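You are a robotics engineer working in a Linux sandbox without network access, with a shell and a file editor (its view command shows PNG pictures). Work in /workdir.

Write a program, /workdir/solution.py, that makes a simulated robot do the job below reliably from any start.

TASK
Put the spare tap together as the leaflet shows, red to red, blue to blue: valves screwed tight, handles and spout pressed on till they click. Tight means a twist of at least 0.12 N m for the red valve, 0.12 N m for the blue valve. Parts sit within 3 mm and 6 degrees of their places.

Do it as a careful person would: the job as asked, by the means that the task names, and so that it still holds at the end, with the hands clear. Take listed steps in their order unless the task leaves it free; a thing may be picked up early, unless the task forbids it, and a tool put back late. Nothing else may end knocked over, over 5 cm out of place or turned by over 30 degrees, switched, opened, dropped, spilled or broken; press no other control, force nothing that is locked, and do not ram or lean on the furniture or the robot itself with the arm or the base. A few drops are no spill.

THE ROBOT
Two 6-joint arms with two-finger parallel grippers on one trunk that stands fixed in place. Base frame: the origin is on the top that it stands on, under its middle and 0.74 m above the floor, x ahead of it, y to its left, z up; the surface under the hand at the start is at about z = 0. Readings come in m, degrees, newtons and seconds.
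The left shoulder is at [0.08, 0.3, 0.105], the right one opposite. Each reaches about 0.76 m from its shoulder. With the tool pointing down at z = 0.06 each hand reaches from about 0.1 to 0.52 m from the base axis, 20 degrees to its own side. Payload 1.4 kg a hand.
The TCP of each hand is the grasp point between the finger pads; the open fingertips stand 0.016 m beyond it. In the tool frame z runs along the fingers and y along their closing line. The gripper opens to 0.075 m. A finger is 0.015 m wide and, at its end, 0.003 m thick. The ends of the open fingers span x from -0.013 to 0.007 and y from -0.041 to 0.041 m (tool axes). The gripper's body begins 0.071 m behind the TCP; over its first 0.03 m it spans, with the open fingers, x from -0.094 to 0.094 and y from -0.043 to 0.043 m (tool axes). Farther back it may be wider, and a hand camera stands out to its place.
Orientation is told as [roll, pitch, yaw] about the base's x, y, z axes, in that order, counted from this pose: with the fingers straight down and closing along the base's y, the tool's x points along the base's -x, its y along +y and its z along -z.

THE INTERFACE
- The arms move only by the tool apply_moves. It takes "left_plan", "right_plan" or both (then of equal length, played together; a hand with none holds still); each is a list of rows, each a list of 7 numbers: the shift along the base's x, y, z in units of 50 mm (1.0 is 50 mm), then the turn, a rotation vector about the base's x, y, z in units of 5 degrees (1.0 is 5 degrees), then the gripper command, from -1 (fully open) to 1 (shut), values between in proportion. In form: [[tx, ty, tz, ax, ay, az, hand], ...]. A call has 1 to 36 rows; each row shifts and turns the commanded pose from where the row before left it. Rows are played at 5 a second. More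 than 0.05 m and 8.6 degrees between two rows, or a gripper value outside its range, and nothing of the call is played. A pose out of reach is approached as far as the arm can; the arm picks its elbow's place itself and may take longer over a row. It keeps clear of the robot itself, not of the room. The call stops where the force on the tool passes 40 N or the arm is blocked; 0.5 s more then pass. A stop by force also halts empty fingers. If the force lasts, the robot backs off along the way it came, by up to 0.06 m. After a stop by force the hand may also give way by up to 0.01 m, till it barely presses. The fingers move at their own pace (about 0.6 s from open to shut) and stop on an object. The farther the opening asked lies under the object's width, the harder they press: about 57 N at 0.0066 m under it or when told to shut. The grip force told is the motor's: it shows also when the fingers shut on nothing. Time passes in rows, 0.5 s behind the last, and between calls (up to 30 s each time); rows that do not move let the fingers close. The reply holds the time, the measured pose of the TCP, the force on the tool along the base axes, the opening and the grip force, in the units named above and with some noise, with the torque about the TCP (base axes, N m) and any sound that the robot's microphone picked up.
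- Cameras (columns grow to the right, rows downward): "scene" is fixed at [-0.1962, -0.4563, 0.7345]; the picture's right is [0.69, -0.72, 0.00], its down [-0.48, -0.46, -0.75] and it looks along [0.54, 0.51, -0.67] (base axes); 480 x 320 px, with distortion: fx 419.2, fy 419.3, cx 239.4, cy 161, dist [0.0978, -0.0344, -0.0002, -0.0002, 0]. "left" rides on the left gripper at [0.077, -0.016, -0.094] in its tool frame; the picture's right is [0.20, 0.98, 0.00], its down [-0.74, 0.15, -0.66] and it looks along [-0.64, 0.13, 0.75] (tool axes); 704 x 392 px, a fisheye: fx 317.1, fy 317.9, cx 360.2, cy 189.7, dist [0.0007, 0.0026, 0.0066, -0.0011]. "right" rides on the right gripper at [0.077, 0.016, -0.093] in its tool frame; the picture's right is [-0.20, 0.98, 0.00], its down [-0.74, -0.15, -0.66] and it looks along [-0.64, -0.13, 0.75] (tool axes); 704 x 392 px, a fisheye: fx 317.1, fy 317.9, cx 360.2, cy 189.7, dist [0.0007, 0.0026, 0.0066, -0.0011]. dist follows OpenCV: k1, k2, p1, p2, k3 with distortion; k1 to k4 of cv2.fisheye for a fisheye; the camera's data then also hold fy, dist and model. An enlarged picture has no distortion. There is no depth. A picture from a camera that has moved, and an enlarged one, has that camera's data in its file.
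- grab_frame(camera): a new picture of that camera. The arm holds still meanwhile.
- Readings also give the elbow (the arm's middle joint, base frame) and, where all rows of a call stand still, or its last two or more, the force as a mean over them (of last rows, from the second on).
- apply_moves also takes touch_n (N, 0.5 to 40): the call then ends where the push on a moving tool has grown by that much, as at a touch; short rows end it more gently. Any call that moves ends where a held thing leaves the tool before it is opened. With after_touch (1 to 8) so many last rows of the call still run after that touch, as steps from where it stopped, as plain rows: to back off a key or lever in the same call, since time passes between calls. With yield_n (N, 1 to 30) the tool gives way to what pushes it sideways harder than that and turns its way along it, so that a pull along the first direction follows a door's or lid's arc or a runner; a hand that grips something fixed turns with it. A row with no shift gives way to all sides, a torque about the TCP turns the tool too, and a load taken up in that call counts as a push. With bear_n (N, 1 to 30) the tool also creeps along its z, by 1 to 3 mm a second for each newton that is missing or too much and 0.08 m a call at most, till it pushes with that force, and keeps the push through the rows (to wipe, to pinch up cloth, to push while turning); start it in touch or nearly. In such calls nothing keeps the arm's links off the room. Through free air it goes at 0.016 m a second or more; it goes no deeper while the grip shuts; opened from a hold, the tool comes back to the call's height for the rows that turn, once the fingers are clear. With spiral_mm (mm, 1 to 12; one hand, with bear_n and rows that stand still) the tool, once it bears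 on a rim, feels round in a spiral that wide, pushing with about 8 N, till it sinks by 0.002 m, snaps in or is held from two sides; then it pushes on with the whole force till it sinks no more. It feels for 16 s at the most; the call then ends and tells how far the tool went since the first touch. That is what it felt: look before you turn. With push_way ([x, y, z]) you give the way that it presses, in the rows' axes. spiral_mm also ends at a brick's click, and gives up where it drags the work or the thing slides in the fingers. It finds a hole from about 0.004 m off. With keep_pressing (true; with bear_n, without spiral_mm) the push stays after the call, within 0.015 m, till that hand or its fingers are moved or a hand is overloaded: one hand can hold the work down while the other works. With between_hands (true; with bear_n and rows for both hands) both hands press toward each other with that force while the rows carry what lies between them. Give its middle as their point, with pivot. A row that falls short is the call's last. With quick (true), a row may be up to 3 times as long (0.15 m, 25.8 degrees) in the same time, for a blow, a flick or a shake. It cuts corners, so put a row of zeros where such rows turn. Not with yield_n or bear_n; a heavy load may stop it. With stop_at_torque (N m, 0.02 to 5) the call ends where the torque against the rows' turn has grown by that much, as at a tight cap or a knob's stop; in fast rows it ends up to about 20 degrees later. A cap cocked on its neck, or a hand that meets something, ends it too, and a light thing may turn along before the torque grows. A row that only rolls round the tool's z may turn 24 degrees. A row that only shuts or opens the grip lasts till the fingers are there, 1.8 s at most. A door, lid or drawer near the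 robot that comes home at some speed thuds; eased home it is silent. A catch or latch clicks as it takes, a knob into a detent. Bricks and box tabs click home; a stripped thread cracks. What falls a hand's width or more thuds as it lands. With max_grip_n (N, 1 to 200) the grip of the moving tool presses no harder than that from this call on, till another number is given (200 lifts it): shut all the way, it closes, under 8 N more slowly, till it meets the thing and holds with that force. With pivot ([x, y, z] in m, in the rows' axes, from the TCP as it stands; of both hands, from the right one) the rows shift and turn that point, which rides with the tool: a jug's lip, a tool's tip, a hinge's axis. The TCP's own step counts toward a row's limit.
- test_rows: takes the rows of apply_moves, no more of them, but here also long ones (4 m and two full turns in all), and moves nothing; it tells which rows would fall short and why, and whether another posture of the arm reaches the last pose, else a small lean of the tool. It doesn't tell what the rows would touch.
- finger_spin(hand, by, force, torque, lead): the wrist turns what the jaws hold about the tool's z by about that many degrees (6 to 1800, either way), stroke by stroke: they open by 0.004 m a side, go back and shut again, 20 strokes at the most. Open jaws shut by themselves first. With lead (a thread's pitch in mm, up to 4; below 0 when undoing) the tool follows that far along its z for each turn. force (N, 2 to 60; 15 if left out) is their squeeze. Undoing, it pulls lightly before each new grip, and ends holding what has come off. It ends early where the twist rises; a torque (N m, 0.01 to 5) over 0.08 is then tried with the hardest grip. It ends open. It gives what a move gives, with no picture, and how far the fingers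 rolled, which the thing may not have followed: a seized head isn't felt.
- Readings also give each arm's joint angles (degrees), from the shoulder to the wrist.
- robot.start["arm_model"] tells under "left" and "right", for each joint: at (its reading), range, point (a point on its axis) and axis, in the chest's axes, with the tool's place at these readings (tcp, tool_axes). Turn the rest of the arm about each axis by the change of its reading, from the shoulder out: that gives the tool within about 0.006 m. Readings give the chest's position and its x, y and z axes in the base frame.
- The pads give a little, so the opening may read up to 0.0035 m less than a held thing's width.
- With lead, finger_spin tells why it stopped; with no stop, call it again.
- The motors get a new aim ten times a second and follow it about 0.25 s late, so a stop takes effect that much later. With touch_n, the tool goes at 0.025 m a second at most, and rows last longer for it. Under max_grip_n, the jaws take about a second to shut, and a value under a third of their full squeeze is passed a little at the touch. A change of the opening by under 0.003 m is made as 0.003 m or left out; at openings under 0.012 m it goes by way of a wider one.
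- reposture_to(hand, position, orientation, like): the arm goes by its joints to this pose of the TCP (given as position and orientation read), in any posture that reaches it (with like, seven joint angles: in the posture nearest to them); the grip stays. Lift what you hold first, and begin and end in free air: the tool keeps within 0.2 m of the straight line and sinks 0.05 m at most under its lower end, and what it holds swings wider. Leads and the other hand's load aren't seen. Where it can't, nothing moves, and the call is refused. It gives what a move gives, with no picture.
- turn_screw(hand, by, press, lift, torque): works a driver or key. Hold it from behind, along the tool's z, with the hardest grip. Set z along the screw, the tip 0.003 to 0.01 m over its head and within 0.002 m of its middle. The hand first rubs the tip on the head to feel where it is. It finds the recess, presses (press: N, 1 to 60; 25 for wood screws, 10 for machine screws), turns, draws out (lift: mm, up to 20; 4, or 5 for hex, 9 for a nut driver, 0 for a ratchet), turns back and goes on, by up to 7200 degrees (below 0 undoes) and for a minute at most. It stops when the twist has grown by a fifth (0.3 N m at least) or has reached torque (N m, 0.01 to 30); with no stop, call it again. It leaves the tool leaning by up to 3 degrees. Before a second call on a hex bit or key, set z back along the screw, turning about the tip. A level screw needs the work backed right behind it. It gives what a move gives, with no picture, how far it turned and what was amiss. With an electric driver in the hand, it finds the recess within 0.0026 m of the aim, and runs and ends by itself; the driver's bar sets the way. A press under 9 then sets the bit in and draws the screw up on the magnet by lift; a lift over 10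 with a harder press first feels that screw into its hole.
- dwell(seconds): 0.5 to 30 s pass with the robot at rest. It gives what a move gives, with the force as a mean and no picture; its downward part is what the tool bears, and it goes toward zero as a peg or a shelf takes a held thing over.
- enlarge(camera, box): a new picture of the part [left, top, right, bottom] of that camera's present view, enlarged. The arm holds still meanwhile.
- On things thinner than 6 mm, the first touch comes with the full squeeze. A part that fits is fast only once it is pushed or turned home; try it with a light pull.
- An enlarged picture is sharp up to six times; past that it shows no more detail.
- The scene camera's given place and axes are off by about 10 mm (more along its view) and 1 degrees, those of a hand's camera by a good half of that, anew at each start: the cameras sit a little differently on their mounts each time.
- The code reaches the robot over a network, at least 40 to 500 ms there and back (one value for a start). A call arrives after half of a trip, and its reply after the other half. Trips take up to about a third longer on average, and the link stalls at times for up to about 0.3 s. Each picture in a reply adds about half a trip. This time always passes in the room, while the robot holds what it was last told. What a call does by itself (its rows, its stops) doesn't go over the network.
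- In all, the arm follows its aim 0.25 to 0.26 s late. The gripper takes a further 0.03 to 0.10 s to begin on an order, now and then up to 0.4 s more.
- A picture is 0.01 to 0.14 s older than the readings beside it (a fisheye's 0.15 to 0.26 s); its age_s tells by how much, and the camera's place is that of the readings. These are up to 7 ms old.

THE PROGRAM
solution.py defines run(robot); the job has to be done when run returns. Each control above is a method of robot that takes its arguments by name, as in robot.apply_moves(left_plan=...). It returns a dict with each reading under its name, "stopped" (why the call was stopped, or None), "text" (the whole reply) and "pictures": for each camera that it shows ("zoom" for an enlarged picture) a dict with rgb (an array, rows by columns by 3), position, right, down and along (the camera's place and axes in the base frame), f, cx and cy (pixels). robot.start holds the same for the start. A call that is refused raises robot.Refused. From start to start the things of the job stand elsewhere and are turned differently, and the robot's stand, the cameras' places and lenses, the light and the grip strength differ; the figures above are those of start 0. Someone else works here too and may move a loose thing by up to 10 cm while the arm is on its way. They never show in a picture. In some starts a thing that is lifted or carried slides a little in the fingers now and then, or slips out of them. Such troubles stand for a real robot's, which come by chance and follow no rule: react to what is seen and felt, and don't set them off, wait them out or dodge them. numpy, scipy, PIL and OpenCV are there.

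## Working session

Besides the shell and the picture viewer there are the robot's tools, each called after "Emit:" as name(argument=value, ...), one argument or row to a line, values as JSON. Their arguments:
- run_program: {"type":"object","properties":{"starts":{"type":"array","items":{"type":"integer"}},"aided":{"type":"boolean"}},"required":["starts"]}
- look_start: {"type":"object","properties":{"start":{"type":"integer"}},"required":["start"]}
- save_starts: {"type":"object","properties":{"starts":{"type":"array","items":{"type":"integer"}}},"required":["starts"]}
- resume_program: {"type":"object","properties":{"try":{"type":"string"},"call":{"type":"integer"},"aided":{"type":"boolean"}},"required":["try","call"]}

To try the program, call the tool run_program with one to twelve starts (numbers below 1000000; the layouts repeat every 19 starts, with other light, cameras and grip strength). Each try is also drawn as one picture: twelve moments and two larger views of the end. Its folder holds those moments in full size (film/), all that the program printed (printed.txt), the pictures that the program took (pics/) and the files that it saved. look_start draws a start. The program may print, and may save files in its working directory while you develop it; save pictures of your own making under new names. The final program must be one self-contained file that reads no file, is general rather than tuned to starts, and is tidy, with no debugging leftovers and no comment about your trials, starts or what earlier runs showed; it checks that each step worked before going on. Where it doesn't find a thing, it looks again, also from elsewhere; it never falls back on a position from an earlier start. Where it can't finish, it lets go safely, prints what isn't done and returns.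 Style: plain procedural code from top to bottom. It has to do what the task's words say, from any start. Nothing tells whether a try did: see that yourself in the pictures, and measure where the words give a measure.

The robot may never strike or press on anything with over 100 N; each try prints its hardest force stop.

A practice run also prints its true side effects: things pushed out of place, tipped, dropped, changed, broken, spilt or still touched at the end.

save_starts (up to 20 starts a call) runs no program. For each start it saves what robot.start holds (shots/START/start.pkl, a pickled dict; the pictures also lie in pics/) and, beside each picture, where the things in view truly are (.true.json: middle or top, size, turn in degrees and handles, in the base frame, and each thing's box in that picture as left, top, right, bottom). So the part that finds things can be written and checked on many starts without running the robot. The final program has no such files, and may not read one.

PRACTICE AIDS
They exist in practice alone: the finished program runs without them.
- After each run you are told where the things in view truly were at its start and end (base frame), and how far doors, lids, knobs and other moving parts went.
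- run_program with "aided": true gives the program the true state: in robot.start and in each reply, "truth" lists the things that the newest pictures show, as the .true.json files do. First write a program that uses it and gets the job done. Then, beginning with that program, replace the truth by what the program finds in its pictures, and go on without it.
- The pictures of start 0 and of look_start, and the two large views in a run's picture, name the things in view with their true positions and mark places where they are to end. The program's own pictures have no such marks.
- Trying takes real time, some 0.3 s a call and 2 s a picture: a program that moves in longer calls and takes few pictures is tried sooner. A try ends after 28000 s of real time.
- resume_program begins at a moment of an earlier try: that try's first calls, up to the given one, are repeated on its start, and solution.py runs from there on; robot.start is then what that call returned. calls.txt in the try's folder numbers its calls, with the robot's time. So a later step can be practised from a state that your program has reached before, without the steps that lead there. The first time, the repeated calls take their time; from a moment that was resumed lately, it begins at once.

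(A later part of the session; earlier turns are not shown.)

```bash
cd /workdir && cat src/h_act.py src/g_plan.py
```

```text
# ---------------------------------------------------------------- moving

def read_pose(reply, hand):
    R = Rotation.from_euler("xyz", reply[hand + "_orientation"], degrees=True).as_matrix()
    return frame(reply[hand + "_position"], R @ DOWN)


def new_job(robot):
    job = {"robot": robot, "arms": {}, "things": {}, "parts": {}, "on_tap": set(), "clicked": set()}
    for hand in HANDS:
        tool = read_pose(robot.start, hand)
        job["arms"][hand] = {"hand": hand, "errors": USUAL_ERRORS, "sightings": [], "q": inverse(hand, tool), "slack": np.zeros(6),
                             "mount": inv(tool) @ camera_of(robot.start["pictures"][hand])["T"], "opening": OPEN, "load": None}
    note_readings(job, robot.start)
    return job


def note_readings(job, reply):
    for hand, arm in job["arms"].items():
        q = inverse(hand, read_pose(reply, hand))
        arm["slack"] = np.clip(arm["slack"] + (q - arm["q"]) / max(arm["errors"][10], 0.1 * DEG), -1, 1)
        arm.update(q=q, gap=reply[hand + "_finger_gap"], force=np.array(reply[hand + "_wrist_force"]))


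def call(job, control, **arguments):
    try:
        reply = getattr(job["robot"], control)(**arguments)
    except job["robot"].Refused as refusal:
        raise Trouble(f"{control} was refused: {refusal}")
    if "left_position" in reply:
        note_readings(job, reply)
    return reply


def tool_of(arm):
    return true_tool(arm["hand"], arm["errors"], arm["q"], arm["slack"])


def play(job, paths, pace=1.0, rest=0, **options):
    """Leads the arms through close sequences of postures; pace is a share of the top speed."""
    plans = {}
    for hand, path in paths.items():
        arm = job["arms"][hand]
        plans[hand] = rows_through(forward(hand, np.vstack([arm["q"], path])), 1 - 2 * arm["opening"] / OPEN, 0.045 * pace, 8.2 * DEG * pace)
    count = max(map(len, plans.values())) + rest
    for first in range(0, count, 36):
        rows = {hand + "_plan": (plan + [[0.0] * 6 + plan[-1][6:]] * (count - len(plan)))[first:first + 36] for hand, plan in plans.items()}
        reply = call(job, "apply_moves", **rows, **options)
        if reply["stopped"]:
            return reply
    for hand, path in paths.items():
        arm = job["arms"][hand]
        for left_to_go in arm["q"] - path:
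            arm["slack"] = np.where(np.abs(left_to_go) > 1.5 * DEG, np.sign(left_to_go), arm["slack"])
    return reply


def follow(job, arm, tools, pace, rest=0, **options):
    """Leads a hand through a close sequence of true tool frames, the first being where it is."""
    q = motor_posture(arm, tools)
    slack = np.clip(arm["slack"] + (q[1:] - q[0]) / (0.05 * DEG), -1, 1)
    return play(job, {arm["hand"]: q[1:] + arm["errors"][10] * slack}, pace, rest, **options)


def glide(job, arm, T, pace=0.4, rest=0, **options):
    """Moves a hand straight to where it is truly at T."""
    start = tool_of(arm)
    t = np.linspace(0, 1, int(apart(start, T) / 0.004 + norm(untwist(inv(start) @ T)[3:]) / (2 * DEG)) + 2)[:, None]
    R = rot(t * rvec(T[:3, :3] @ start[:3, :3].T)) @ start[:3, :3]
    return follow(job, arm, frame(start[:3, 3] + t * (T[:3, 3] - start[:3, 3]), R), pace, rest, **options)


def press(job, arm, force, rows, **options):
    """Lets a hand creep straight down till it pushes with that force."""
    ends = forward(arm["hand"], motor_posture(arm, np.array([tool_of(arm), raised(tool_of(arm), -0.01)])))
    way = [float(v) for v in unit(ends[1, :3, 3] - ends[0, :3, 3])]
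    still = [[0.0] * 6 + [1 - 2 * arm["opening"] / OPEN]] * rows
    return call(job, "apply_moves", **{arm["hand"] + "_plan": still}, bear_n=force, push_way=way, **options)


GIVE = np.array([0.25, 0.25, 0.35, 5.5, 5.5, 5.5]) * DEG


def bear_down(job, arm, force):
    """Winds each soft joint up by its share, so that the hand pushes down harder by that force, and no more to the side."""
    levers = (forward(arm["hand"], arm["q"] + 1e-4 * np.eye(6)) - forward(arm["hand"], arm["q"]))[:, 2, 3] / 1e-4
    return play(job, {arm["hand"]: between(arm["q"], arm["q"] - force * levers * GIVE)[1:]}, 0.12, 3)


def settle_at(job, arm, T, within=0.0007):
    """Glides to T, and again while the readings show that the hand has stopped short."""
    for _ in range(4):
        if glide(job, arm, T, rest=2)["stopped"]:
            raise Trouble(f"the {arm['hand']} hand met something")
        if apart(tool_of(arm), T) < within:
            break


def set_opening(job, arm, opening, **options):
    arm["opening"] = min(opening, OPEN)
    return call(job, "apply_moves", **{arm["hand"] + "_plan": [[0.0] * 6 + [1 - 2 * arm["opening"] / OPEN]] * 2}, **options)


def load_balls(arm):
    if arm["load"] is None:
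        return hand_balls(arm["hand"], max(arm["gap"], arm["opening"]))
    balls = KINDS[kind_of(arm["load"])]["balls"]
    return hand_balls(arm["hand"], arm["gap"], np.c_[apply(arm["held"], balls[:, :3]), balls[:, 3]])


def travel(job, arm, q):
    """Takes an arm round all known obstacles to a posture."""
    for _ in range(2):
        blocks = obstacles(job, arm["hand"], arm["load"], job["arms"][other_hand(arm["hand"])]["q"])
        corners = find_path(arm, arm["q"], q, load_balls(arm), blocks)
        path = np.vstack([between(a, b, 2 * DEG)[1:] for a, b in zip(corners[:-1], corners[1:])])
        reply = play(job, {arm["hand"]: path}, 0.8, 3)
        if reply["stopped"]:
            raise Trouble(f"the {arm['hand']} arm was stopped on its way: {reply['stopped']}")
        if np.abs(arm["q"] - q).max() < 4 * DEG:
            return
    raise Trouble(f"the {arm['hand']} arm didn't get where it should")


def make_way(job, hand):
    """Parks the other arm, and gives this one."""
    other = job["arms"][other_hand(hand)]
    if np.abs(other["q"] - mirrored(other["hand"], PARKED)).max() > 6 * DEG:
        travel(job, other, mirrored(other["hand"], PARKED))
    return job["arms"][hand]


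# ---------------------------------------------------------------- looking

def look(job, arm):
    reply = call(job, "grab_frame", camera=arm["hand"])
    cam = prepare(camera_of(reply["pictures"][arm["hand"]]))
    cam.update({key: arm[key] for key in ("hand", "q", "slack", "gap")})
    aim_camera(job, cam)
    if "tap" in job:
        mark_taken(job, cam)
    return cam


def look_closer(job, cam, model, T):
    """An enlarged picture of a shape that is in the hand camera's present view."""
    uv = project(cam, apply(T, outline(model, apply(inv(T), cam["T"][:3, 3]), 0.004)[0]))
    size = min(np.ptp(uv, axis=0).max() + 50, 300)
    corner = np.clip((uv.min(0) + uv.max(0) - size) / 2, 0, np.array(cam["hidden"].shape[::-1]) - size)
    reply = call(job, "enlarge", camera=cam["hand"], box=[int(v) for v in np.r_[corner, corner + size]])
    zoom = camera_of(reply["pictures"]["zoom"])
    zoom = {**zoom, "rgb": cv2.resize(zoom["rgb"], None, fx=0.75, fy=0.75, interpolation=cv2.INTER_AREA),
            "f": zoom["f"] * 0.75, "c": (zoom["c"] + 0.5) * 0.75 - 0.5}
    zoom = prepare(zoom, cam["cast"])
    zoom.update({key: cam[key] for key in ("hand", "q", "slack", "gap")})
    return aim_camera(job, zoom)


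def screened(job, cam, without):
    """A picture that knows which things other than one may hide what lies behind them."""
    solids = placed(TAP, job["tap"]) if without != "tap" else []
    if "holder" in job["things"] and without != "holder":
        solids = solids + placed(HOLDER[:1], job["things"]["holder"])
    arm = job["arms"][cam["hand"]]
    for name, T in job["parts"].items():
        if name != without:
            solids = solids + placed(KINDS[kind_of(name)]["model"], cam["tool"] @ arm["held"] if name == arm["load"] else T)
    return {**cam, "screen": solids}


def refit(cam, model, T, axes, spread, reach, first=(0, 0, 0)):
    """Fits a shape that is near T; spread (mm, degrees) tells how it may have moved along and about the axes."""
    local = inv(axes) @ T
    model, spread = placed(model, local), np.array(spread) * np.repeat([MM, DEG], 3)
    fitted, quality, H = fit([cam], model, slide(cam, model, shifted(axes, first), reach)[1], spread, prior=axes)
    return fitted @ local, quality, H


def sight_tap(job, cam):
    """The tap's pose in this picture, or None; a good sighting also improves the arm's calibration."""
    view = screened(job, cam, "tap")
    if len(edges_in(view, TAP, job["tap"])[0]) < 150:
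        return None
    T, quality, H = refit(view, TAP, job["tap"], job["tap"], (10, 10, 10, 2, 2, 2), 24)
    show(view, TAP, T, quality, job["tap"], job["tap"])
    if quality < 0.45:
        return None
    note_sighting(job, cam, T, H)
    seen = inv(cam["T"]) @ T
    calibrate(job)
    return aim_camera(job, cam)["T"] @ seen


def viewpoint(job, arm, point, distance=0.2, unlike=()):
    """The best posture in which a hand's camera looks at a point, from another side than those in unlike, and its merit."""
    tilt, heading, roll = (v.ravel() * DEG for v in np.meshgrid((5, 15, 25, 35, 45), range(0, 360, 30), range(0, 360, 20)))
    R = about(2, heading) @ about(1, np.pi - tilt) @ about(2, roll)
    tools = frame(point - distance * R[..., 2], R @ about(0, -8 * DEG)) @ inv(arm["mount"])
    blocks = obstacles(job, arm["hand"])
    q = motor_posture(arm, tools)
    ok = joint_room(q) > 3 * DEG
    if not ok.any():
        return None, -9
    q, way, tilt = q[ok], -R[ok, :, 2], tilt[ok]
    room = clearance(arm, q, hand_balls(arm["hand"], OPEN), blocks)
    sight = room_to(blocks, point + way[:, None] * np.arange(0.06, distance, 0.01)[:, None], 0.0)
    merit = np.minimum(room / 0.03, 1) + np.minimum(sight / 0.03, 1) - tilt - 0.1 * np.abs(q - arm["q"]).max(1) - 9 * (room < 0.015)
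    for eye in unlike:
        merit -= 2 * np.maximum(1 - angle_between(way, eye - point) / (35 * DEG), 0)
    return q[merit.argmax()], merit.max()
# ---------------------------------------------------------------- the parts, and how to hold them

FINGER_OUTLINE = np.array([(7, 0, -25), (7, 0, 0), (6, 0, 16), (-6, 0, 17), (-14, 0, 0), (-34, 0, -25)]) * MM


def leaning(lean, turn=0.0):
    """A tool that points down a part's axis and closes along its y, then leans about y."""
    return about(1, lean * DEG) @ DOWN @ about(2, turn * DEG)


def finger_rim(R):
    t = np.linspace(0, 1, 20)[:, None]
    return np.vstack([a + t * (b - a) for a, b in zip(FINGER_OUTLINE[:-1], FINGER_OUTLINE[1:])]) @ R.T


def grasp_list(rows):
    """Tool frames in a part's frame, with the opening to come with, the width held, a drawback, and whether it can seat the part."""
    return dict(zip(("tool", "opening", "width", "cost", "seats"), map(np.array, zip(*rows))))


def some(grasps, which):
    return {key: column[which] for key, column in grasps.items()}


def tips_height(tool, opening):
    return apply(tool, [(x, y, 0.0167) for x in (-0.006, 0.006) for y in (-opening / 2 - 0.002, opening / 2 + 0.002)])[:, 2].min()


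def valve_grasps():
    """On the hexagon, or else, to get a valve out of a corner, on its thread, on its stem or end to end."""
    rows, lying = [], on_its_side(0, 0, 0)
    holds = ((0.0203, 1, 0.022, 0.0), (0.0152, -1, 0.019, 0.2), (0.0385, 1, 0.007, 0.4), (0.049, 1, 0.007, 0.6))
    for (edge, way, width, drawback), lean, turn, roll, spare in product(
            holds, (-45, -50, -55, -60, -65, -70, -80, -90, -100, -110, -120, -130), (0, 180), (0, -12, 12, -24, 24), (2, 4, 7, 11)):
        R, opening = leaning(lean, turn), width + 2 * spare * MM
        rim = finger_rim(R)
        for depth in np.arange(0.0095, 0.003, -0.001):
            x = depth - rim[:, 0].max()
            tool = flat(0, 0, roll * DEG) @ frame([x, 0, edge - way * (way * rim[np.abs(rim[:, 0] + x) < 0.012, 2]).min()], R)
            if tips_height(lying @ tool, opening) > 0.0015:
                cost = drawback + abs(roll) / 50 + 2 / spare - 0.18 + (0.0095 - depth) * 60
                rows.append((tool, opening, width, cost, drawback == 0 and lean > -85 and abs(roll) < 20))
                break
    for lean, turn, shift in product((0, -12, 12, -24, 24), (0, 180), (0, -0.003, 0.003)):
        tool = flat(0, shift, 90 * DEG) @ upright_grasp(lean, 1.5, 9) @ flat(0, 0, turn * DEG)
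        rows.append((inv(lying) @ tool, 0.074, 0.062, 0.5 + abs(shift) * 80, False))
    return grasp_list(rows)


def upright_grasp(lean, lowest, middle):
    """From above, the fingertips down to one height and the pads centred on the axis at another."""
    R = leaning(lean)
    rim = finger_rim(R)
    z = lowest * MM - rim[:, 2].min()
    level = rim[np.abs(rim[:, 2] + z - middle * MM) < 0.001, 0]
    return frame([-(level.min() + level.max()) / 2, 0, z], R)


def upright_grasps(turn, lowest, middle, width, openings):
    return grasp_list((flat(0, 0, turn * DEG) @ upright_grasp(lean, lowest, middle), opening, width,
                       (lean / 35) ** 2 + 0.3 * k, abs(lean) < 45)
                      for lean in range(-60, 61, 10) for k, opening in enumerate(openings))


def spout_grasps():
    """On the rising tube, so that a push goes straight down the spigot, with the camera beside the bow, where it sees the collar."""
    grasps = grasp_list((frame([0, 0, z * MM], about(2, side * turn * DEG) @ leaning(lean)) @ frame([0.004, 0, -0.003]),
                         0.046, 0.018, ((lean - 15) / 30) ** 2 + abs(z - 55) / 100, True)
                        for z, lean, turn, side in product((35, 50, 65, 80), (0, 10, 20, 25, 30, 40), range(70, 151, 10), (-1, 1)))
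    balls = np.vstack([hand_balls(hand, 0.046) for hand in HANDS])
    X = apply(np.stack([backed(grasps["tool"], d) for d in (0, 0.02, 0.04)], 1), balls[:, :3])
    room = room_to(part_blocks("spout", np.eye(4)), X, balls[:, 3]).min(1)
    return some({**grasps, "cost": grasps["cost"] + np.maximum(1 - room / 0.008, 0)}, room > 0.003)


def backed(T, distance):
    return T @ frame([0, 0, -distance])


def turns(step):
    return flat(0, 0, np.arange(0, 360, step) * DEG)


def balls_of(points):
    return np.array(points, float) * MM


def part_blocks(kind, T):
    if kind == "valve":
        return [drum(T, 9.5, 0, 16), drum(T, 13.5, 16, 19), drum(T, 11.5, 19, 37), drum(T, 3.5, 37, 62)]
    if kind == "shroud":
        return [drum(T, 19.5, 0, 27)]
    if kind == "handle":
        return [drum(T, 11.8, 0, 27)] + [rod(*apply(T, np.array([(x, y, 19), (-x, -y, 19)]) * MM), 0.005) for x, y in ((24, 0), (0, 24))]
    line = apply(T, SPOUT_LINE)
    return [rod(a, b, 0.01) for a, b in zip(line[:-1], line[1:])]


SPOUT_LINE = np.array([(0, 0, 0)] + [(50 - 50 * np.cos(a), 0, 83 + 50 * np.sin(a))
                                     for a in np.linspace(0, np.pi, 7)] + [(100, 0, 74)]) * MM
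THREAD, PITCH = 0.006, 0.002
KINDS = {
    "valve": {
        "model": VALVE, "rolls": (0, 20, 40), "grasps": valve_grasps(), "seat": 0.06, "way_in": 0.03, "mouths": (0.016,),
        "pick_turns": turns(360), "seat_turns": turns(10),
        "balls": balls_of([(0, 0, 8, 9), (0, 0, 18, 13), (0, 0, 28, 11), (0, 0, 45, 4), (0, 0, 58, 4)])},
    "shroud": {
        "model": SHROUD, "rolls": (0,), "grasps": upright_grasps(0, 4, 9, 0.038, (0.066, 0.052)), "seat": 0.076, "way_in": 0.052, "mouths": (0.046, 0.021),
        "pick_turns": turns(15), "seat_turns": turns(15),
        "balls": balls_of([(x, y, z, 8) for x, y in ((12, 0), (-12, 0), (0, 12), (0, -12)) for z in (7, 20)])},
    "handle": {
        "model": HANDLE, "rolls": (0,), "grasps": upright_grasps(45, 11, 19, 0.026, (0.056, 0.044)), "seat": 0.1065, "way_in": 0.026, "mouths": (0.0155,),
        "pick_turns": turns(90), "seat_turns": turns(90),
        "balls": balls_of([(0, 0, 10, 11)] + [(x, y, 19, 6) for x, y in ((23, 0), (-23, 0), (0, 23), (0, -23))])},
    "spout": {
        "model": SPOUT, "rolls": (0,), "grasps": spout_grasps(), "seat": 0.082, "way_in": 0.032, "mouths": (0.023,),
        "pick_turns": turns(360), "seat_turns": turns(360),
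        "balls": np.vstack([np.c_[np.linspace(a, b, 3 + 3 * (a[2] == 0)), [0.011] * (3 + 3 * (a[2] == 0))] for a, b in zip(SPOUT_LINE[:-1], SPOUT_LINE[1:])]
                           + [balls_of([(0, 0, -14, 7)])])},
}


def kind_of(name):
    return name.split()[-1]


def post(tap, name):
    """The foot of the post on which a part belongs, turned as the part has to be."""
    return tap @ {"red": flat(0, 0.078), "blue": flat(0, -0.078), "spout": flat(0, 0, np.pi)}[name.split()[0]]


def seat(tap, name):
    return post(tap, name) @ frame([0, 0, KINDS[kind_of(name)]["seat"]])


def scenery(job, without=None):
    """Everything on the table, but for one part."""
    tap = job["tap"]
    blocks = fixtures(job) + [drum(tap, 16, 0, 82), rod(*apply(tap, [(0, -0.07, 0.045), (0, 0.07, 0.045)]), 0.01)]
    blocks += [drum(post(tap, colour), radius, 0, top) for colour in COLOURS for radius, top in ((20, 76), (27, 30))]
    blocks += [drum(np.eye(4), 50, 0, 70), drum(np.eye(4), 25, 0, 900), block(flat(0.78, 0), (0.1, 2, 2))]
    blocks += [block(job["things"]["leaflet"] @ frame([0.075, 0, 0.132], about(1, 30 * DEG)) @ frame([0.05, 0, 0]), (0.052, 0.212, 0.155))]
    for name, T in job["parts"].items():
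        if name != without:
            blocks += part_blocks(kind_of(name), T)
    return blocks


def other_hand(hand):
    return HANDS[hand == "left"]


def mirrored(hand, degrees):
    """A posture that is given for the right arm."""
    return np.array(degrees) * DEG * ([1] * 6 if hand == "right" else [-1, 1, 1, 1, -1, -1])


PARKED = (-58, -38, 103, 82, 24, 111)


def obstacles(job, hand, without=None, other_posture=None):
    """What one arm has to keep clear of: the scenery and the other arm, parked unless its posture is given."""
    other = other_hand(hand)
    shoulder, elbow, wrist, tool = chain(other, mirrored(other, PARKED) if other_posture is None else other_posture)
    return scenery(job, without) + [
        rod(shoulder * [1, 1, 0], shoulder, 0.06), rod(shoulder, elbow, 0.055), rod(elbow, wrist, 0.055),
        rod(wrist, tool[:3, 3], 0.07), rod(*apply(tool, [(-0.07, 0, -0.09), (0.085, 0, -0.1)]), 0.055)]


def ease(arm, tools, gaps, blocks):
    """How well a hand gets through each sequence of tool frames: up to 2, and -9 where it doesn't."""
    q = motor_posture(arm, tools)
    room = joint_room(q).min(-1)
    ok = (room > 1 * DEG) & (np.abs(np.diff(q, axis=-2)).max((-1, -2), initial=0) < 40 * DEG)
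    score, gaps = np.full(room.shape, -9.0), np.broadcast_to(gaps, room.shape)
    for gap in np.unique(gaps[ok]):
        these = ok & (gaps == gap)
        clear = np.concatenate([clearance(arm, chunk, hand_balls(arm["hand"], gap), blocks, True).min(-1)
                                for chunk in np.array_split(q[these], these.sum() // 200 + 1)])
        roomy = 1.5 * np.sqrt(np.clip(clear / 0.01, 0, 1)) + 0.5 * np.minimum(room[these] / (8 * DEG), 1)
        score[these] = np.where(clear > 0, roomy, -9)
    return score


STAND_OFF, LIFT = 0.04, 0.03


def pick_ease(arm, grasps, poses, blocks):
    """For each pose of a part on the table and each grasp: how well it can be taken or put down."""
    tools = poses[:, None] @ grasps["tool"]
    ways = np.stack([backed(tools, STAND_OFF), backed(tools, 0.018), tools, raised(tools, LIFT - 0.004)], -3)
    return ease(arm, ways, grasps["opening"], blocks)


def seat_ease(arm, kind, grasps, poses, blocks):
    way_in = KINDS[kind]["way_in"]
    tools = raised(poses[:, None] @ grasps["tool"], THREAD * (kind == "valve"))
    down = np.stack([raised(tools, way_in), raised(tools, way_in / 2), tools], -3)
    away = np.stack([tools, backed(tools, 0.015), backed(tools, 0.03)], -3)
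    return np.minimum(ease(arm, down, grasps["width"], blocks), ease(arm, away, grasps["width"] + 0.016, blocks) + 0.3)


def best_transfer(arm, grasps, starts, ends, blocks, end_ease):
    """The best grasp, with the poses of the part at which it begins and ends."""
    pick = pick_ease(arm, grasps, starts, blocks)
    shortlist = np.argsort(grasps["cost"] - pick.max(0))[:250]
    shortlist = shortlist[pick.max(0)[shortlist] > -9]
    if not len(shortlist) or not len(ends):
        return {"score": -9}
    pick, grasps = pick[:, None, shortlist], some(grasps, shortlist)
    put = end_ease(grasps)
    score = 0.6 * np.minimum(pick, put) + 0.2 * (pick + put) - grasps["cost"]
    i, j, g = np.unravel_index(score.argmax(), score.shape)
    return {**some(grasps, g), "score": score.max(), "hand": arm["hand"], "start": starts[i], "end": ends[j]}


def plan_seating(job, name, seats):
    """The best hand and grasp to bring a part from where it is to one of these poses on the tap."""
    kind, plans = kind_of(name), []
    for arm in job["arms"].values():
        blocks = obstacles(job, arm["hand"], name)
        plans.append(best_transfer(arm, seating_grasps(kind), job["parts"][name] @ KINDS[kind]["pick_turns"], seats, blocks,
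                                   lambda grasps: seat_ease(arm, kind, grasps, seats, blocks)))
    return {**max(plans, key=lambda plan: plan["score"]), "to_seat": True}


def seating_grasps(kind):
    grasps = some(KINDS[kind]["grasps"], KINDS[kind]["grasps"]["seats"])
    return {**grasps, "cost": grasps["cost"] + (kind == "valve") * np.abs(grasps["tool"][:, 2, 2] + 0.55)}


def plan_relay(job, name, seats):
    """The best hand and grasp to bring a part to a free spot from which it can be seated."""
    kind, spots, plans, onward = kind_of(name), free_spots(job, name), [], []
    blocks = {hand: obstacles(job, hand, name) for hand in HANDS}
    for hand, arm in job["arms"].items():
        grasps = some(seating_grasps(kind), np.argsort(seating_grasps(kind)["cost"])[:400 // len(seats)])
        onward.append((np.minimum(pick_ease(arm, grasps, spots, blocks[hand]), seat_ease(arm, kind, grasps, seats, blocks[hand]).max(0))
                       - grasps["cost"]).max(1))
    onward = np.max(onward, 0)
    spots = spots[onward > max(onward.max() - 0.4, 0)]
    spots = spots[::len(spots) // 40 + 1]
    for hand, arm in job["arms"].items():
        plans.append(best_transfer(arm, KINDS[kind]["grasps"], job["parts"][name] @ KINDS[kind]["pick_turns"], spots, blocks[hand],
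                                   lambda grasps: pick_ease(arm, grasps, spots, blocks[hand])))
    plan = max(plans, key=lambda plan: plan["score"])
    return {**plan, "score": plan["score"] - 0.5, "to_seat": False}


def plan_transfer(job, name):
    """Chooses hand and grasp to bring a part to its seat or, where none does that well, to a better spot first."""
    seats = seat(job["tap"], name) @ KINDS[kind_of(name)]["seat_turns"]
    plan = plan_seating(job, name, seats)
    if plan["score"] < 0.8:
        plan = max(plan, plan_relay(job, name, seats), key=lambda plan: plan["score"])
    if plan["score"] < -3:
        raise Trouble(f"no hand can get at the {name}")
    return plan


def free_spots(job, name):
    """Poses in which a part can be put down on open table; for the spout, turned otherwise in its holder."""
    if name == "spout":
        spots = job["parts"][name] @ flat(0, 0, np.outer((-1, 1), np.arange(0, 101, 10)) * DEG)
        free = room_to(scenery(job, name), apply(spots, SPOUT_LINE[3:]), 0.014) > 0.008
        free[:, 0] = True
        return spots[np.minimum.accumulate(free, 1)]
    x, y = (v.ravel() for v in np.meshgrid(np.arange(0.12, 0.45, 0.04), np.arange(-0.48, 0.49, 0.04)))
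    blocks = scenery(job, name) + [drum(frame(arm_base(hand)), 70, 0, 100) for hand in HANDS]
    room = room_to(blocks, np.c_[x, y, 0 * x + 0.015][:, None], 0.0)
    free = (room > 0.055) & (np.abs(y - job["tap"][1, 3]) < 0.42)
    x, y, yaw = np.broadcast_arrays(x[free, None], y[free, None], np.arange(0, 360, 30) * DEG)
    return (on_its_side if kind_of(name) == "valve" else flat)(x.ravel(), y.ravel(), yaw.ravel())


SPARE_TURN = 30 * DEG


def plan_strokes(job, name):
    """Chooses a hand, its grasp on a valve in its post at the start of a stroke, the stroke's angle and a way to come by."""
    yaws, plans = np.arange(360, 0, -10) * DEG, []
    place = seat(job["tap"], name)
    for arm, lean in product(job["arms"].values(), (0, -15, 15, -30, 30)):
        blocks = obstacles(job, arm["hand"], name)
        grasps = flat(0, 0, yaws) @ upright_grasp(lean, 21.5, 28)
        turning = ease(arm, np.stack([place @ grasps, raised(place, THREAD) @ grasps], 1), 0.04, blocks)
        for way in np.array([(0, 0, -50), (-35, 0, -10), (35, 0, -10)]) * MM:
            tools = np.stack([raised(place, THREAD) @ grasps @ frame(way * t) for t in (1, 0.5)], 1)
            coming = ease(arm, tools, 0.05, blocks)
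            for span in (120, 60):
                worst = np.min([np.roll(turning, -k) for k in range(span // 10 + 4)] + [coming], 0)
                score = worst + span / 200 - abs(lean) / 60 - 0.03 * np.abs(motor_posture(arm, place @ grasps)[:, 5] + span * DEG / 2)
                k = score.argmax()
                plans.append({"score": score[k], "hand": arm["hand"], "tool": grasps[k], "span": span * DEG, "way": way})
    plan = max(plans, key=lambda plan: plan["score"])
    if plan["score"] < -3:
        raise Trouble(f"no hand has room to turn the {name}")
    return plan


def as_held(arm):
    return grasp_list([(inv(arm["held"]), arm["gap"] + 0.016, arm["gap"], 0.0, True)])


def handiest(arm, poses, score):
    """Of the poses of a held part with a good score, one that is near the arm's present posture."""
    if not len(poses) or score.max() < -3:
        raise Trouble(f"the {arm['load']} can't be put there as it is held")
    return poses[np.argmax(score - 0.1 * np.abs(motor_posture(arm, poses @ inv(arm["held"])) - arm["q"]).max(1))]
```

```bash
cd /workdir && cat src/d_arm.py src/f_find.py
```

```text
# ---------------------------------------------------------------- the arms

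DOWN = np.diag([-1.0, 1.0, -1.0])
UPPER_ARM, FOREARM, FOREARM_BEND, WRIST_LINK = 0.264, 0.2523, 13.75 * DEG, 0.074
WRIST_TO_TCP = np.array([0.0436, 0.0, 0.1665])
# Joints: heading, shoulder, elbow, wrist pitch, wrist sway, roll.
LOWEST = np.array([-140, -60, 22, -86, -84, -116]) * DEG
HIGHEST = np.array([140, 110, 160, 87, 84, 116]) * DEG
OPEN = 0.075


def arm_base(hand):
    return np.array([0.06, 0.3 * SIDE[hand], 0.0])


def chain(hand, q):
    """Shoulder, elbow, wrist pitch joint and tool frame for any array of postures."""
    heading, a, b, c, sway, roll = np.moveaxis(q, -1, 0)
    out = np.stack([np.cos(heading), np.sin(heading), 0 * heading], -1)

    def link(length, lean):
        return length * (out * np.sin(lean)[..., None] + UP * np.cos(lean)[..., None])

    shoulder = arm_base(hand) + 0.02 * out + 0.105 * UP
    elbow = shoulder + link(UPPER_ARM, a)
    wrist = elbow + link(FOREARM, a + b - FOREARM_BEND)
    R = about(2, heading) @ about(1, a + b + c - np.pi) @ about(0, sway) @ DOWN @ about(2, roll)
    return shoulder, elbow, wrist, frame(wrist + link(WRIST_LINK, a + b + c) + R @ WRIST_TO_TCP, R)


def forward(hand, q):
    return chain(hand, q)[3]


def inverse(hand, T):
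    """Postures for any array of tool frames; the elbow comes out straight where they are too far."""
    R = T[..., :3, :3]
    W = T[..., :3, 3] - R @ WRIST_TO_TCP - arm_base(hand)
    heading = np.arctan2(W[..., 1], W[..., 0])
    A = about(2, -heading) @ R
    x, z = A[..., 0], A[..., 2]
    lean = wrap(np.arctan2(z[..., 0], z[..., 2]) - 2.0) + 2.0
    u = np.hypot(W[..., 0], W[..., 1]) - 0.02 - WRIST_LINK * np.sin(lean)
    v = W[..., 2] - 0.105 - WRIST_LINK * np.cos(lean)
    bend = np.arccos(np.clip((u * u + v * v - UPPER_ARM ** 2 - FOREARM ** 2) / (2 * UPPER_ARM * FOREARM), -1, 1))
    a = np.arctan2(u, v) - np.arctan2(FOREARM * np.sin(bend), UPPER_ARM + FOREARM * np.cos(bend))
    x0 = -about(1, lean - np.pi)[..., 0]
    roll = np.arctan2((np.cross(x0, x) * z).sum(-1), (x0 * x).sum(-1))
    b = bend + FOREARM_BEND
    return np.stack([heading, a, b, lean - a - b, np.arcsin(np.clip(z[..., 1], -1, 1)), roll], -1)


def joint_room(q):
    return np.minimum(q - LOWEST, HIGHEST - q).min(-1)


# ---------------------------------------------------------------- keeping clear

# Balls (x, y, z, radius in mm) that fill a finger, y from its pad, and the rest of the hand.
FINGER_BALLS = np.array([
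    (4.5, 1.2, 15, 1.5), (-4.5, 1.2, 15.5, 1.5), (4.5, 2, 8, 2.2), (-3, 2, 8, 2.2), (-11, 2, 8, 2.2),
    (4, 2.5, 0, 3), (-7, 2.5, 0, 3), (-18, 2.5, 0, 3), (3, 3.5, -12, 4), (-12, 3.5, -12, 4), (-27, 3.5, -12, 4),
    (0, 6, -26, 7), (-18, 6, -26, 7), (-36, 6, -26, 7), (-3, 9, -41, 10), (-26, 9, -41, 10), (-48, 9, -41, 10),
    (-5, 12, -59, 13), (-31, 12, -59, 13), (-57, 12, -59, 13), (-83, 12, -61, 13)]) * MM
BODY_BALLS = np.array(
    [(x, y, -77, 15) for x in (-7, -44, -81) for y in (-30, 0, 30)]
    + [(-82, 0, -97, 18), (-44, 0, -100, 31), (-44, 0, -132, 33), (-44, 0, -168, 40)]) * MM
CAMERA_BALLS = np.array([(5, 3, -116, 9), (25, 6, -112, 9), (45, 10, -108, 9), (64, 13, -104, 9), (85, 17, -100, 21)]) * MM


def hand_balls(hand, gap, load=None):
    """Balls round a hand and its load, the roomier the farther they are from the grasp point."""
    finger = FINGER_BALLS + [0, gap / 2, 0, 0]
    balls = np.vstack([finger, finger * [1, -1, 1, 1], BODY_BALLS, CAMERA_BALLS * [1, -SIDE[hand], 1, 1]])
    balls[:, 3] += 0.03 * np.maximum(-balls[:, 2], 0)
    return balls if load is None else np.vstack([balls, load])


def link_balls(shoulder, elbow, wrist):
    t = np.linspace(0, 1, 6)[:, None]
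    upper = shoulder[..., None, :] * (1 - t) + elbow[..., None, :] * t
    fore = elbow[..., None, :] * (1 - t[1:]) + wrist[..., None, :] * t[1:]
    return np.concatenate([upper, fore], -2), np.array([50, 40, 36, 36, 40, 48, 52, 48, 42, 40, 42]) * MM


def block(T, half, round_by=0.0, padding=0.0):
    """An obstacle: a box, rounded about its z and padded all over; with no half width it is a cylinder."""
    return inv(T), np.array(half, float), round_by, padding, T[:3, 3], norm(half) + round_by + padding


def drum(T, radius, bottom, top):
    return block(T @ frame([0, 0, (bottom + top) / 2 * MM]), (0, 0, (top - bottom) / 2 * MM), radius * MM)


def rod(a, b, radius):
    return block(frame((a + b) / 2, swing(UP, b - a + 1e-6)), (0, 0, norm(b - a) / 2), 0.0, radius)


def room_to(blocks, X, radii):
    """The smallest distance from balls to the obstacles, for each leading index of X; 0.1 stands for far."""
    room = np.full(X.shape[:-2], 0.1)
    low, high = X.reshape(-1, 3).min(0), X.reshape(-1, 3).max(0)
    for to_local, half, round_by, padding, centre, size in blocks:
        if norm(centre - np.clip(centre, low, high)) > size + 0.08:
            continue
        d = np.abs(X @ to_local[:3, :3].T + to_local[:3, 3]) - half
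        x, y, z = d[..., 0], d[..., 1], d[..., 2]
        r = np.sqrt(np.maximum(x, 0) ** 2 + np.maximum(y, 0) ** 2) + np.minimum(np.maximum(x, y), 0) - round_by
        d = np.sqrt(np.maximum(r, 0) ** 2 + np.maximum(z, 0) ** 2) + np.minimum(np.maximum(r, z), 0)
        room = np.minimum(room, (d - radii).min(-1) - padding)
    return room


def clearance(arm, q, balls, blocks, at_table=False):
    """How far a hand and its arm are from the obstacles and the table; at_table lets the fingers come down to it."""
    hand = arm["hand"]
    shoulder, elbow, wrist, T = chain(hand, q + deflection(hand, arm["errors"], q, 0))
    X = apply(T @ twist(arm["errors"][11:]), balls[:, :3])
    links, radii = link_balls(shoulder, elbow, wrist)
    room = np.minimum(room_to(blocks, X, balls[:, 3]), room_to(blocks, links[..., 2:, :], radii[2:]))
    far = balls[:, 2] < -0.035
    heights = X[..., 2] - balls[:, 3]
    room = np.minimum(room, heights[..., far].min(-1) if at_table else 0.55 * heights.min(-1))
    big = balls[:, 3] > 0.012
    own = np.concatenate([links[..., :7, :], shoulder[..., None, :] * [1, 1, 0.4]], -2)
    gaps = norm(X[..., big, None, :] - own[..., None, :, :], axis=-1) - balls[big, 3, None] - np.r_[radii[:7], 0.055]
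    return np.minimum(room, np.where(gaps.min((-1, -2)) > 0.005, 1.0, -0.01))


def between(q0, q1, step=3 * DEG):
    return np.linspace(q0, q1, int(np.abs(q1 - q0).max() / step) + 2)


def find_path(arm, q0, q1, balls, blocks, margin=0.025):
    """Postures to pass through from q0 to q1: straight if that is clear, else by two growing trees."""
    hand, ends = arm["hand"], np.array([q0, q1])
    places = forward(hand, ends)[:, :3, 3]
    at_ends = clearance(arm, ends, balls, blocks)
    at_ends = np.minimum(0.75 * at_ends, at_ends - 0.002)

    def clear(a, b):
        q = between(a, b)
        away = norm(forward(hand, q)[:, None, :3, 3] - places, axis=-1)
        return (clearance(arm, q, balls, blocks) > np.minimum((at_ends + 0.12 * away).min(1), margin)).all()

    if clear(q0, q1):
        return [q0, q1]
    rng = np.random.default_rng(0)
    trees = [[[q0]], [[q1]]]
    for trial in range(700):
        spread = min(0.15 + trial / 400, 0.8) * np.array([0.6, 1, 1, 1.2, 1, 1])
        aim = q0 + (q1 - q0) * rng.random() + rng.normal(size=6) * spread - np.array([0, 0.7, 0.5, 0, 0, 0]) * spread
        aim = np.clip(aim, LOWEST, HIGHEST)
        reached = []
        for tree in trees:
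            branch = min(tree, key=lambda b: norm(b[-1] - aim))
            for part in (1, 0.3):
                q = branch[-1] + (aim - branch[-1]) * part
                if clear(branch[-1], q):
                    tree.append(branch + [q])
                    if part == 1:
                        reached.append(tree[-1])
                    break
        if len(reached) == 2:
            path, short = reached[0] + reached[1][-2::-1], [q0]
            while len(path) > 1:
                k = next(k for k in range(len(path) - 1, 0, -1) if k == 1 or clear(path[0], path[k]))
                path = path[k:]
                short.append(path[0])
            return short
    raise Trouble(f"no clear way for the {hand} arm")


def rows_through(frames, grip, step=0.045, turn=8.2 * DEG):
    """Rows for apply_moves that lead through a close sequence of tool frames."""
    cost = [max(norm(b[:3, 3] - a[:3, 3]) / step, norm(rvec(b[:3, :3] @ a[:3, :3].T)) / turn) + 1e-6
            for a, b in zip(frames[:-1], frames[1:])]
    total = np.r_[0, np.cumsum(cost)]
    rows, last = [], frames[0]
    for s in np.linspace(0, total[-1], int(np.ceil(total[-1])) + 1)[1:]:
        k = min(np.searchsorted(total, s), len(cost)) - 1
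        a, b, t = frames[k], frames[k + 1], (s - total[k]) / cost[k]
        T = frame(a[:3, 3] + t * (b[:3, 3] - a[:3, 3]), rot(t * rvec(b[:3, :3] @ a[:3, :3].T)) @ a[:3, :3])
        rows.append([*((T[:3, 3] - last[:3, 3]) / 0.05), *(rvec(T[:3, :3] @ last[:3, :3].T) / (5 * DEG)), grip])
        last = T
    return [[float(v) for v in row] for row in rows]


# ---------------------------------------------------------------- finding the loose things

def tint(cam, colour):
    """How much each pixel looks like brass, red or blue, from 0 to 1."""
    if colour not in cam:
        red, yellow = cam["red"], cam["yellow"]
        value = {"brass": (yellow - 0.5) / 0.25, "red": (red - 0.3 - 0.5 * np.maximum(yellow, 0)) / 0.25,
                 "blue": (-yellow - 0.4 * red - 0.12) / 0.25}[colour]
        cam[colour] = np.clip(value, 0, 1) * ~cam["blind"]
    return cam[colour]


def blobs(cam, mask, z, smallest, largest):
    """Middles at height z of the patches in a mask whose area (square mm) is within the limits."""
    _, _, stats, middles = cv2.connectedComponentsWithStats((mask & ~cam["hidden"]).astype(np.uint8))
    X = on_level(cam, middles[1:], z)
    area = stats[1:, cv2.CC_STAT_AREA] * (norm(X - cam["T"][:3, 3], axis=1) / cam["f"][0] / MM) ** 2
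    return [p for p in X[(area > smallest) & (area < largest)] if on_free_table(cam, p)]


def on_free_table(cam, p):
    u, v = np.clip(project(cam, p).round().astype(int), 0, np.array(cam["hidden"].shape[::-1]) - 1)
    return (GRID[0] < p[:2]).all() and (p[:2] < GRID[1]).all() and unit(p - cam["T"][:3, 3])[2] < -0.35 \
        and not cam["taken"][v, u]


def mark_taken(job, cam):
    """Notes the pixels in which no loose part is to be expected: the leaflet and the robot's feet."""
    cam["taken"] = np.zeros(cam["hidden"].shape, bool)
    if "leaflet" in job["things"]:
        cam["taken"] |= model_mask(cam, LEAFLET, job["things"]["leaflet"], 0)
    cam["taken"] |= model_mask(cam, [lathe((0, 0, 0), [(55, 0), (55, 70)]), lathe((0, 0, 0), [(25, 0), (25, 400)])], np.eye(4))
    for hand in HANDS:
        cam["taken"] |= model_mask(cam, [box((0, 0, 0), (42, 105, 3)), box((0, 0, 60), (42, 45, 60))], frame(arm_base(hand)))


def on_its_side(x, y, yaw, lean=6 * DEG):
    """A valve that lies with its middle at x, y and its stem toward yaw."""
    return flat(x, y, yaw, 0.012) @ frame(R=about(1, 90 * DEG + lean)) @ frame([0, 0, -0.031])


def on_table(T, z=0.0):
    return flat(*T[:2, 3], yaw_of(T), z)


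def valves_in(cam):
    body = [(0, y, z) for y in (-6, 0, 6) for z in (9, 16, 23, 30)] + [(0, 0, z) for z in range(41, 61, 3)]
    beside = [(0, y, z) for y in (-9, 9) for z in (46, 52, 58)] + [(0, y, z) for y in (-17, 17) for z in (8, 28)]
    points = np.array(body + beside + [(0, 0, -6), (0, 0, 68)]) * MM
    weights = np.r_[np.ones(len(body)), -np.ones(len(beside) + 2)] / len(body)
    marks = np.array([(x, y, z) for x in (-6, 0) for y in (-6, 0, 6) for z in (1, 3, 36)]) * MM
    shifts, yaws = np.arange(-14, 15, 2) * MM, np.arange(0, 360, 10) * DEG
    brass = cv2.morphologyEx((tint(cam, "brass") > 0.5).astype(np.uint8), cv2.MORPH_CLOSE, np.ones((3, 3))) > 0
    found = []
    for p in blobs(cam, brass, 0.012, 150, 1500):
        T = on_its_side(*np.meshgrid(p[0] + shifts, p[1] + shifts, yaws)).reshape(-1, 4, 4)
        score = sample(tint(cam, "brass"), project(cam, apply(T, points))) @ weights
        at_marks = project(cam, apply(T, marks))
        marked = {colour: sample(tint(cam, colour), at_marks).mean(1) for colour in COLOURS}
        k = (score + 0.5 * np.maximum(*marked.values())).argmax()
        colour = max(COLOURS, key=lambda c: marked[c][k])
        if score[k] > 0.45:
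            found.append({"T": T[k], "colour": colour, "score": score[k] * min(1.0, 0.2 + 4 * marked[colour][k])})
    return found


def handles_in(cam):
    found = []
    for colour in COLOURS:
        for p in blobs(cam, tint(cam, colour) > 0.5, 0.026, 90, 330):
            around = project(cam, p + 0.016 * about(2, np.arange(0, 360, 15) * DEG)[..., 0])
            if sample(tint(cam, "brass") + tint(cam, colour), around).mean() < 0.06:
                score, T = max((slide(cam, HANDLE, flat(*p[:2], yaw), 2) for yaw in np.arange(0, 90, 9) * DEG),
                               key=lambda pair: pair[0])
                found.append({"T": on_table(T), "colour": colour, "score": 0.4 + score})
    return found


def shrouds_in(cam):
    """Looks for the dark hole in a shroud's top, with bare grey table round about."""
    circle = about(2, np.arange(0, 360, 22.5) * DEG)[..., 0]
    width = int(0.016 * cam["f"][0] / max(cam["T"][2, 3] - 0.027, 0.05)) | 1
    light = cv2.GaussianBlur(cam["light"], (0, 0), width / 14)
    hollow = cv2.morphologyEx(light, cv2.MORPH_BLACKHAT, cv2.getStructuringElement(cv2.MORPH_ELLIPSE, (width, width)))
    v, u = np.nonzero((hollow > 0.25) & (light == cv2.erode(light, np.ones((5, 5)))) & ~cam["hidden"])
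    steps = np.arange(-3, 4) * MM
    nearby = np.stack(np.meshgrid(steps, steps, 0), -1).reshape(-1, 1, 3)
    found = []
    for p in on_level(cam, np.c_[u, v], 0.027):
        if not on_free_table(cam, p):
            continue
        hole, top = (sample(cam["light"], project(cam, p + nearby + r * circle)) for r in (0.003, 0.008))
        contrast = np.percentile(top, 30, axis=1) - hole.mean(1)
        p = p + nearby[contrast.argmax(), 0]
        around = project(cam, np.vstack([p + r * circle for r in (0.011, 0.03, 0.04)]))
        light, red, yellow = (sample(cam[name], around) for name in ("light", "red", "yellow"))
        grey = (np.abs(red) < 0.12) & (np.abs(yellow) < 0.15)
        even = np.abs(light[16:] - np.median(light[16:])) < 0.25
        if contrast.max() > 0.2 and grey[:16].mean() > 0.7 and (grey[16:] & even).mean() > 0.5:
            score, T = slide(cam, SHROUD, flat(*p[:2]), 2)
            found.append({"T": flat(*p[:2]), "colour": None, "score": min(contrast.max(), 0.6) + score})
    return [one for one in found if one is max((other for other in found if apart(one["T"], other["T"]) < 0.02),
                                               key=lambda other: other["score"])]


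def apart(A, B):
    return norm(A[:3, 3] - B[:3, 3])


FINDERS = {"valve": valves_in, "handle": handles_in, "shroud": shrouds_in}
MIDDLES = {"valve": frame([0, 0, 0.031]), "handle": frame([0, 0, 0.014]), "shroud": frame([0, 0, 0.014]),
           "spout": frame([0.04, 0, 0.07])}
COLOURS = ("red", "blue")


def agreed(job, cams, kind):
    """The things of one kind on which the pictures agree, the surest first."""
    seen = [{**one, "at": one["T"] @ MIDDLES[kind]} for cam in cams for one in FINDERS[kind](cam)]
    seen = [one for one in seen if room_to(fixtures(job), one["at"][None, :3, 3], 0.0) > 0]
    found = []
    while seen:
        best = max(seen, key=lambda one: one["score"])
        same = [one for one in seen if apart(one["at"], best["at"]) < 0.025]
        seen = [one for one in seen if apart(one["at"], best["at"]) >= 0.025]
        views = sum(shows(cam, project(cam, best["at"][:3, 3] + 0.02 * np.r_[np.eye(3), -np.eye(3)])).all()
                    and on_free_table(cam, best["at"][:3, 3]) for cam in cams)
        votes = sum(one["score"] for one in same if one["colour"] == best["colour"])
        middle = np.average([one["at"][:3, 3] for one in same], 0, [one["score"] ** 2 for one in same])
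        found.append({**best, "T": shifted(best["T"], middle - best["at"][:3, 3]),
                      "score": votes / (max(views, len(same)) + 1) ** 0.7})
    return sorted(found, key=lambda one: -one["score"])


def find_board(job, cams, model):
    """The pose of a wooden block other than the tap's board, or None."""
    half, tried = model[0]["half"], []
    for cam in cams:
        for T in boards(cam, half[:2], 2 * half[2], 3):
            if room_to(fixtures(job), raised(T, 0.01)[None, :3, 3], 0.0) > 0.02 and on_free_table(cam, T[:3, 3]):
                for turn in (0, np.pi)[:len(model)]:
                    fitted, quality, _ = fit([cam], model, T @ flat(0, 0, turn), ON_TABLE, (7, 5, 3, 1.5))
                    tried.append((quality * in_view(cam, model, fitted) ** 0.5, on_table(fitted)))
    scores = [sum(q ** 4 for q, B in tried if apart(A, B) < 0.015) * quality for quality, A in tried]
    return tried[np.argmax(scores)][1] if tried and tried[np.argmax(scores)][0] > 0.5 else None


ON_TABLE = [0.02, 0.02, 0.003, 0.7 * DEG, 0.7 * DEG, 8 * DEG]


def find_leaflet(cams):
    """The pose of the leaflet's easel: paper that is lighter and warmer than what lies round it."""
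    rim = [(0, y, 0, 1) for y in np.linspace(-0.19, 0.19, 10)]
    rim += [(s, side * 0.209, -side, 0) for side in (-1, 1) for s in np.linspace(0.02, 0.2, 6)]
    slope = np.array([0.5, 0, 0.866])
    edge, inward = (np.array([s * slope + [0, y, 0] for s, y in pairs])
                    for pairs in ([r[:2] for r in rim], [(r[3], r[2]) for r in rim]))
    T = flat(*np.meshgrid(np.arange(0.36, 0.58, 0.008), np.arange(-0.45, 0.5, 0.008), np.arange(-9, 10, 3) * DEG)).reshape(-1, 4, 4)
    score = 0
    for cam in cams:
        paper = cv2.dilate(cam["light"] + 2 * np.minimum(cam["yellow"], 0.12), np.ones((3, 3)))
        a, b = (project(cam, apply(T, edge + s * inward)) for s in (0.008, -0.012))
        score += (np.clip(sample(paper, a) - sample(paper, b), -0.3, 0.3) * (shows(cam, a) & shows(cam, b))).sum(1)
    return on_table(fit(cams, LEAFLET, T[score.argmax()], ON_TABLE, (7, 5, 3))[0])


def find_spout(cams, holder):
    """The spout that stands in the hole at one end of its holder."""
    poses = [holder @ flat(x, 0, yaw, 0.027) for x in (-0.07, 0.07) for yaw in np.arange(0, 360, 10) * DEG]
    cams = [cam for cam in cams if in_view(cam, HOLDER, holder) > 0.4]
    scores = [sum(slide(cam, SPOUT, T, 6)[0] ** 2 for cam in cams) for T in poses]
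    T, quality, _ = fit(cams, SPOUT, poses[np.argmax(scores)], [0.005, 0.005, 0.002, 2 * DEG, 2 * DEG, 8 * DEG], (5, 3.5, 2.5))
    return T, quality


def fixtures(job):
    """Obstacles for the tap, the holder and the other job's kit."""
    things, blocks = job["things"], [block(job["tap"], TAP_BOARD)]
    if "holder" in things:
        blocks.append(block(things["holder"], (0.1, 0.04, 0.027)))
    if "kit" in things:
        blocks += [block(things["kit"] @ flat(*at), half) for at, half in KIT]
    return blocks


KIT = [((0, 0), (0.075, 0.035, 0.027)), ((-0.04, 0), (0.012, 0.012, 0.063)), ((-0.13, 0), (0.016, 0.016, 0.023)),
       ((0.027, -0.032, 60 * DEG), (0.046, 0.013, 0.17)), ((0.05, 0.375), (0.21, 0.3, 0.105)), ((0.25, 0.26), (0.12, 0.3, 0.27))]
```

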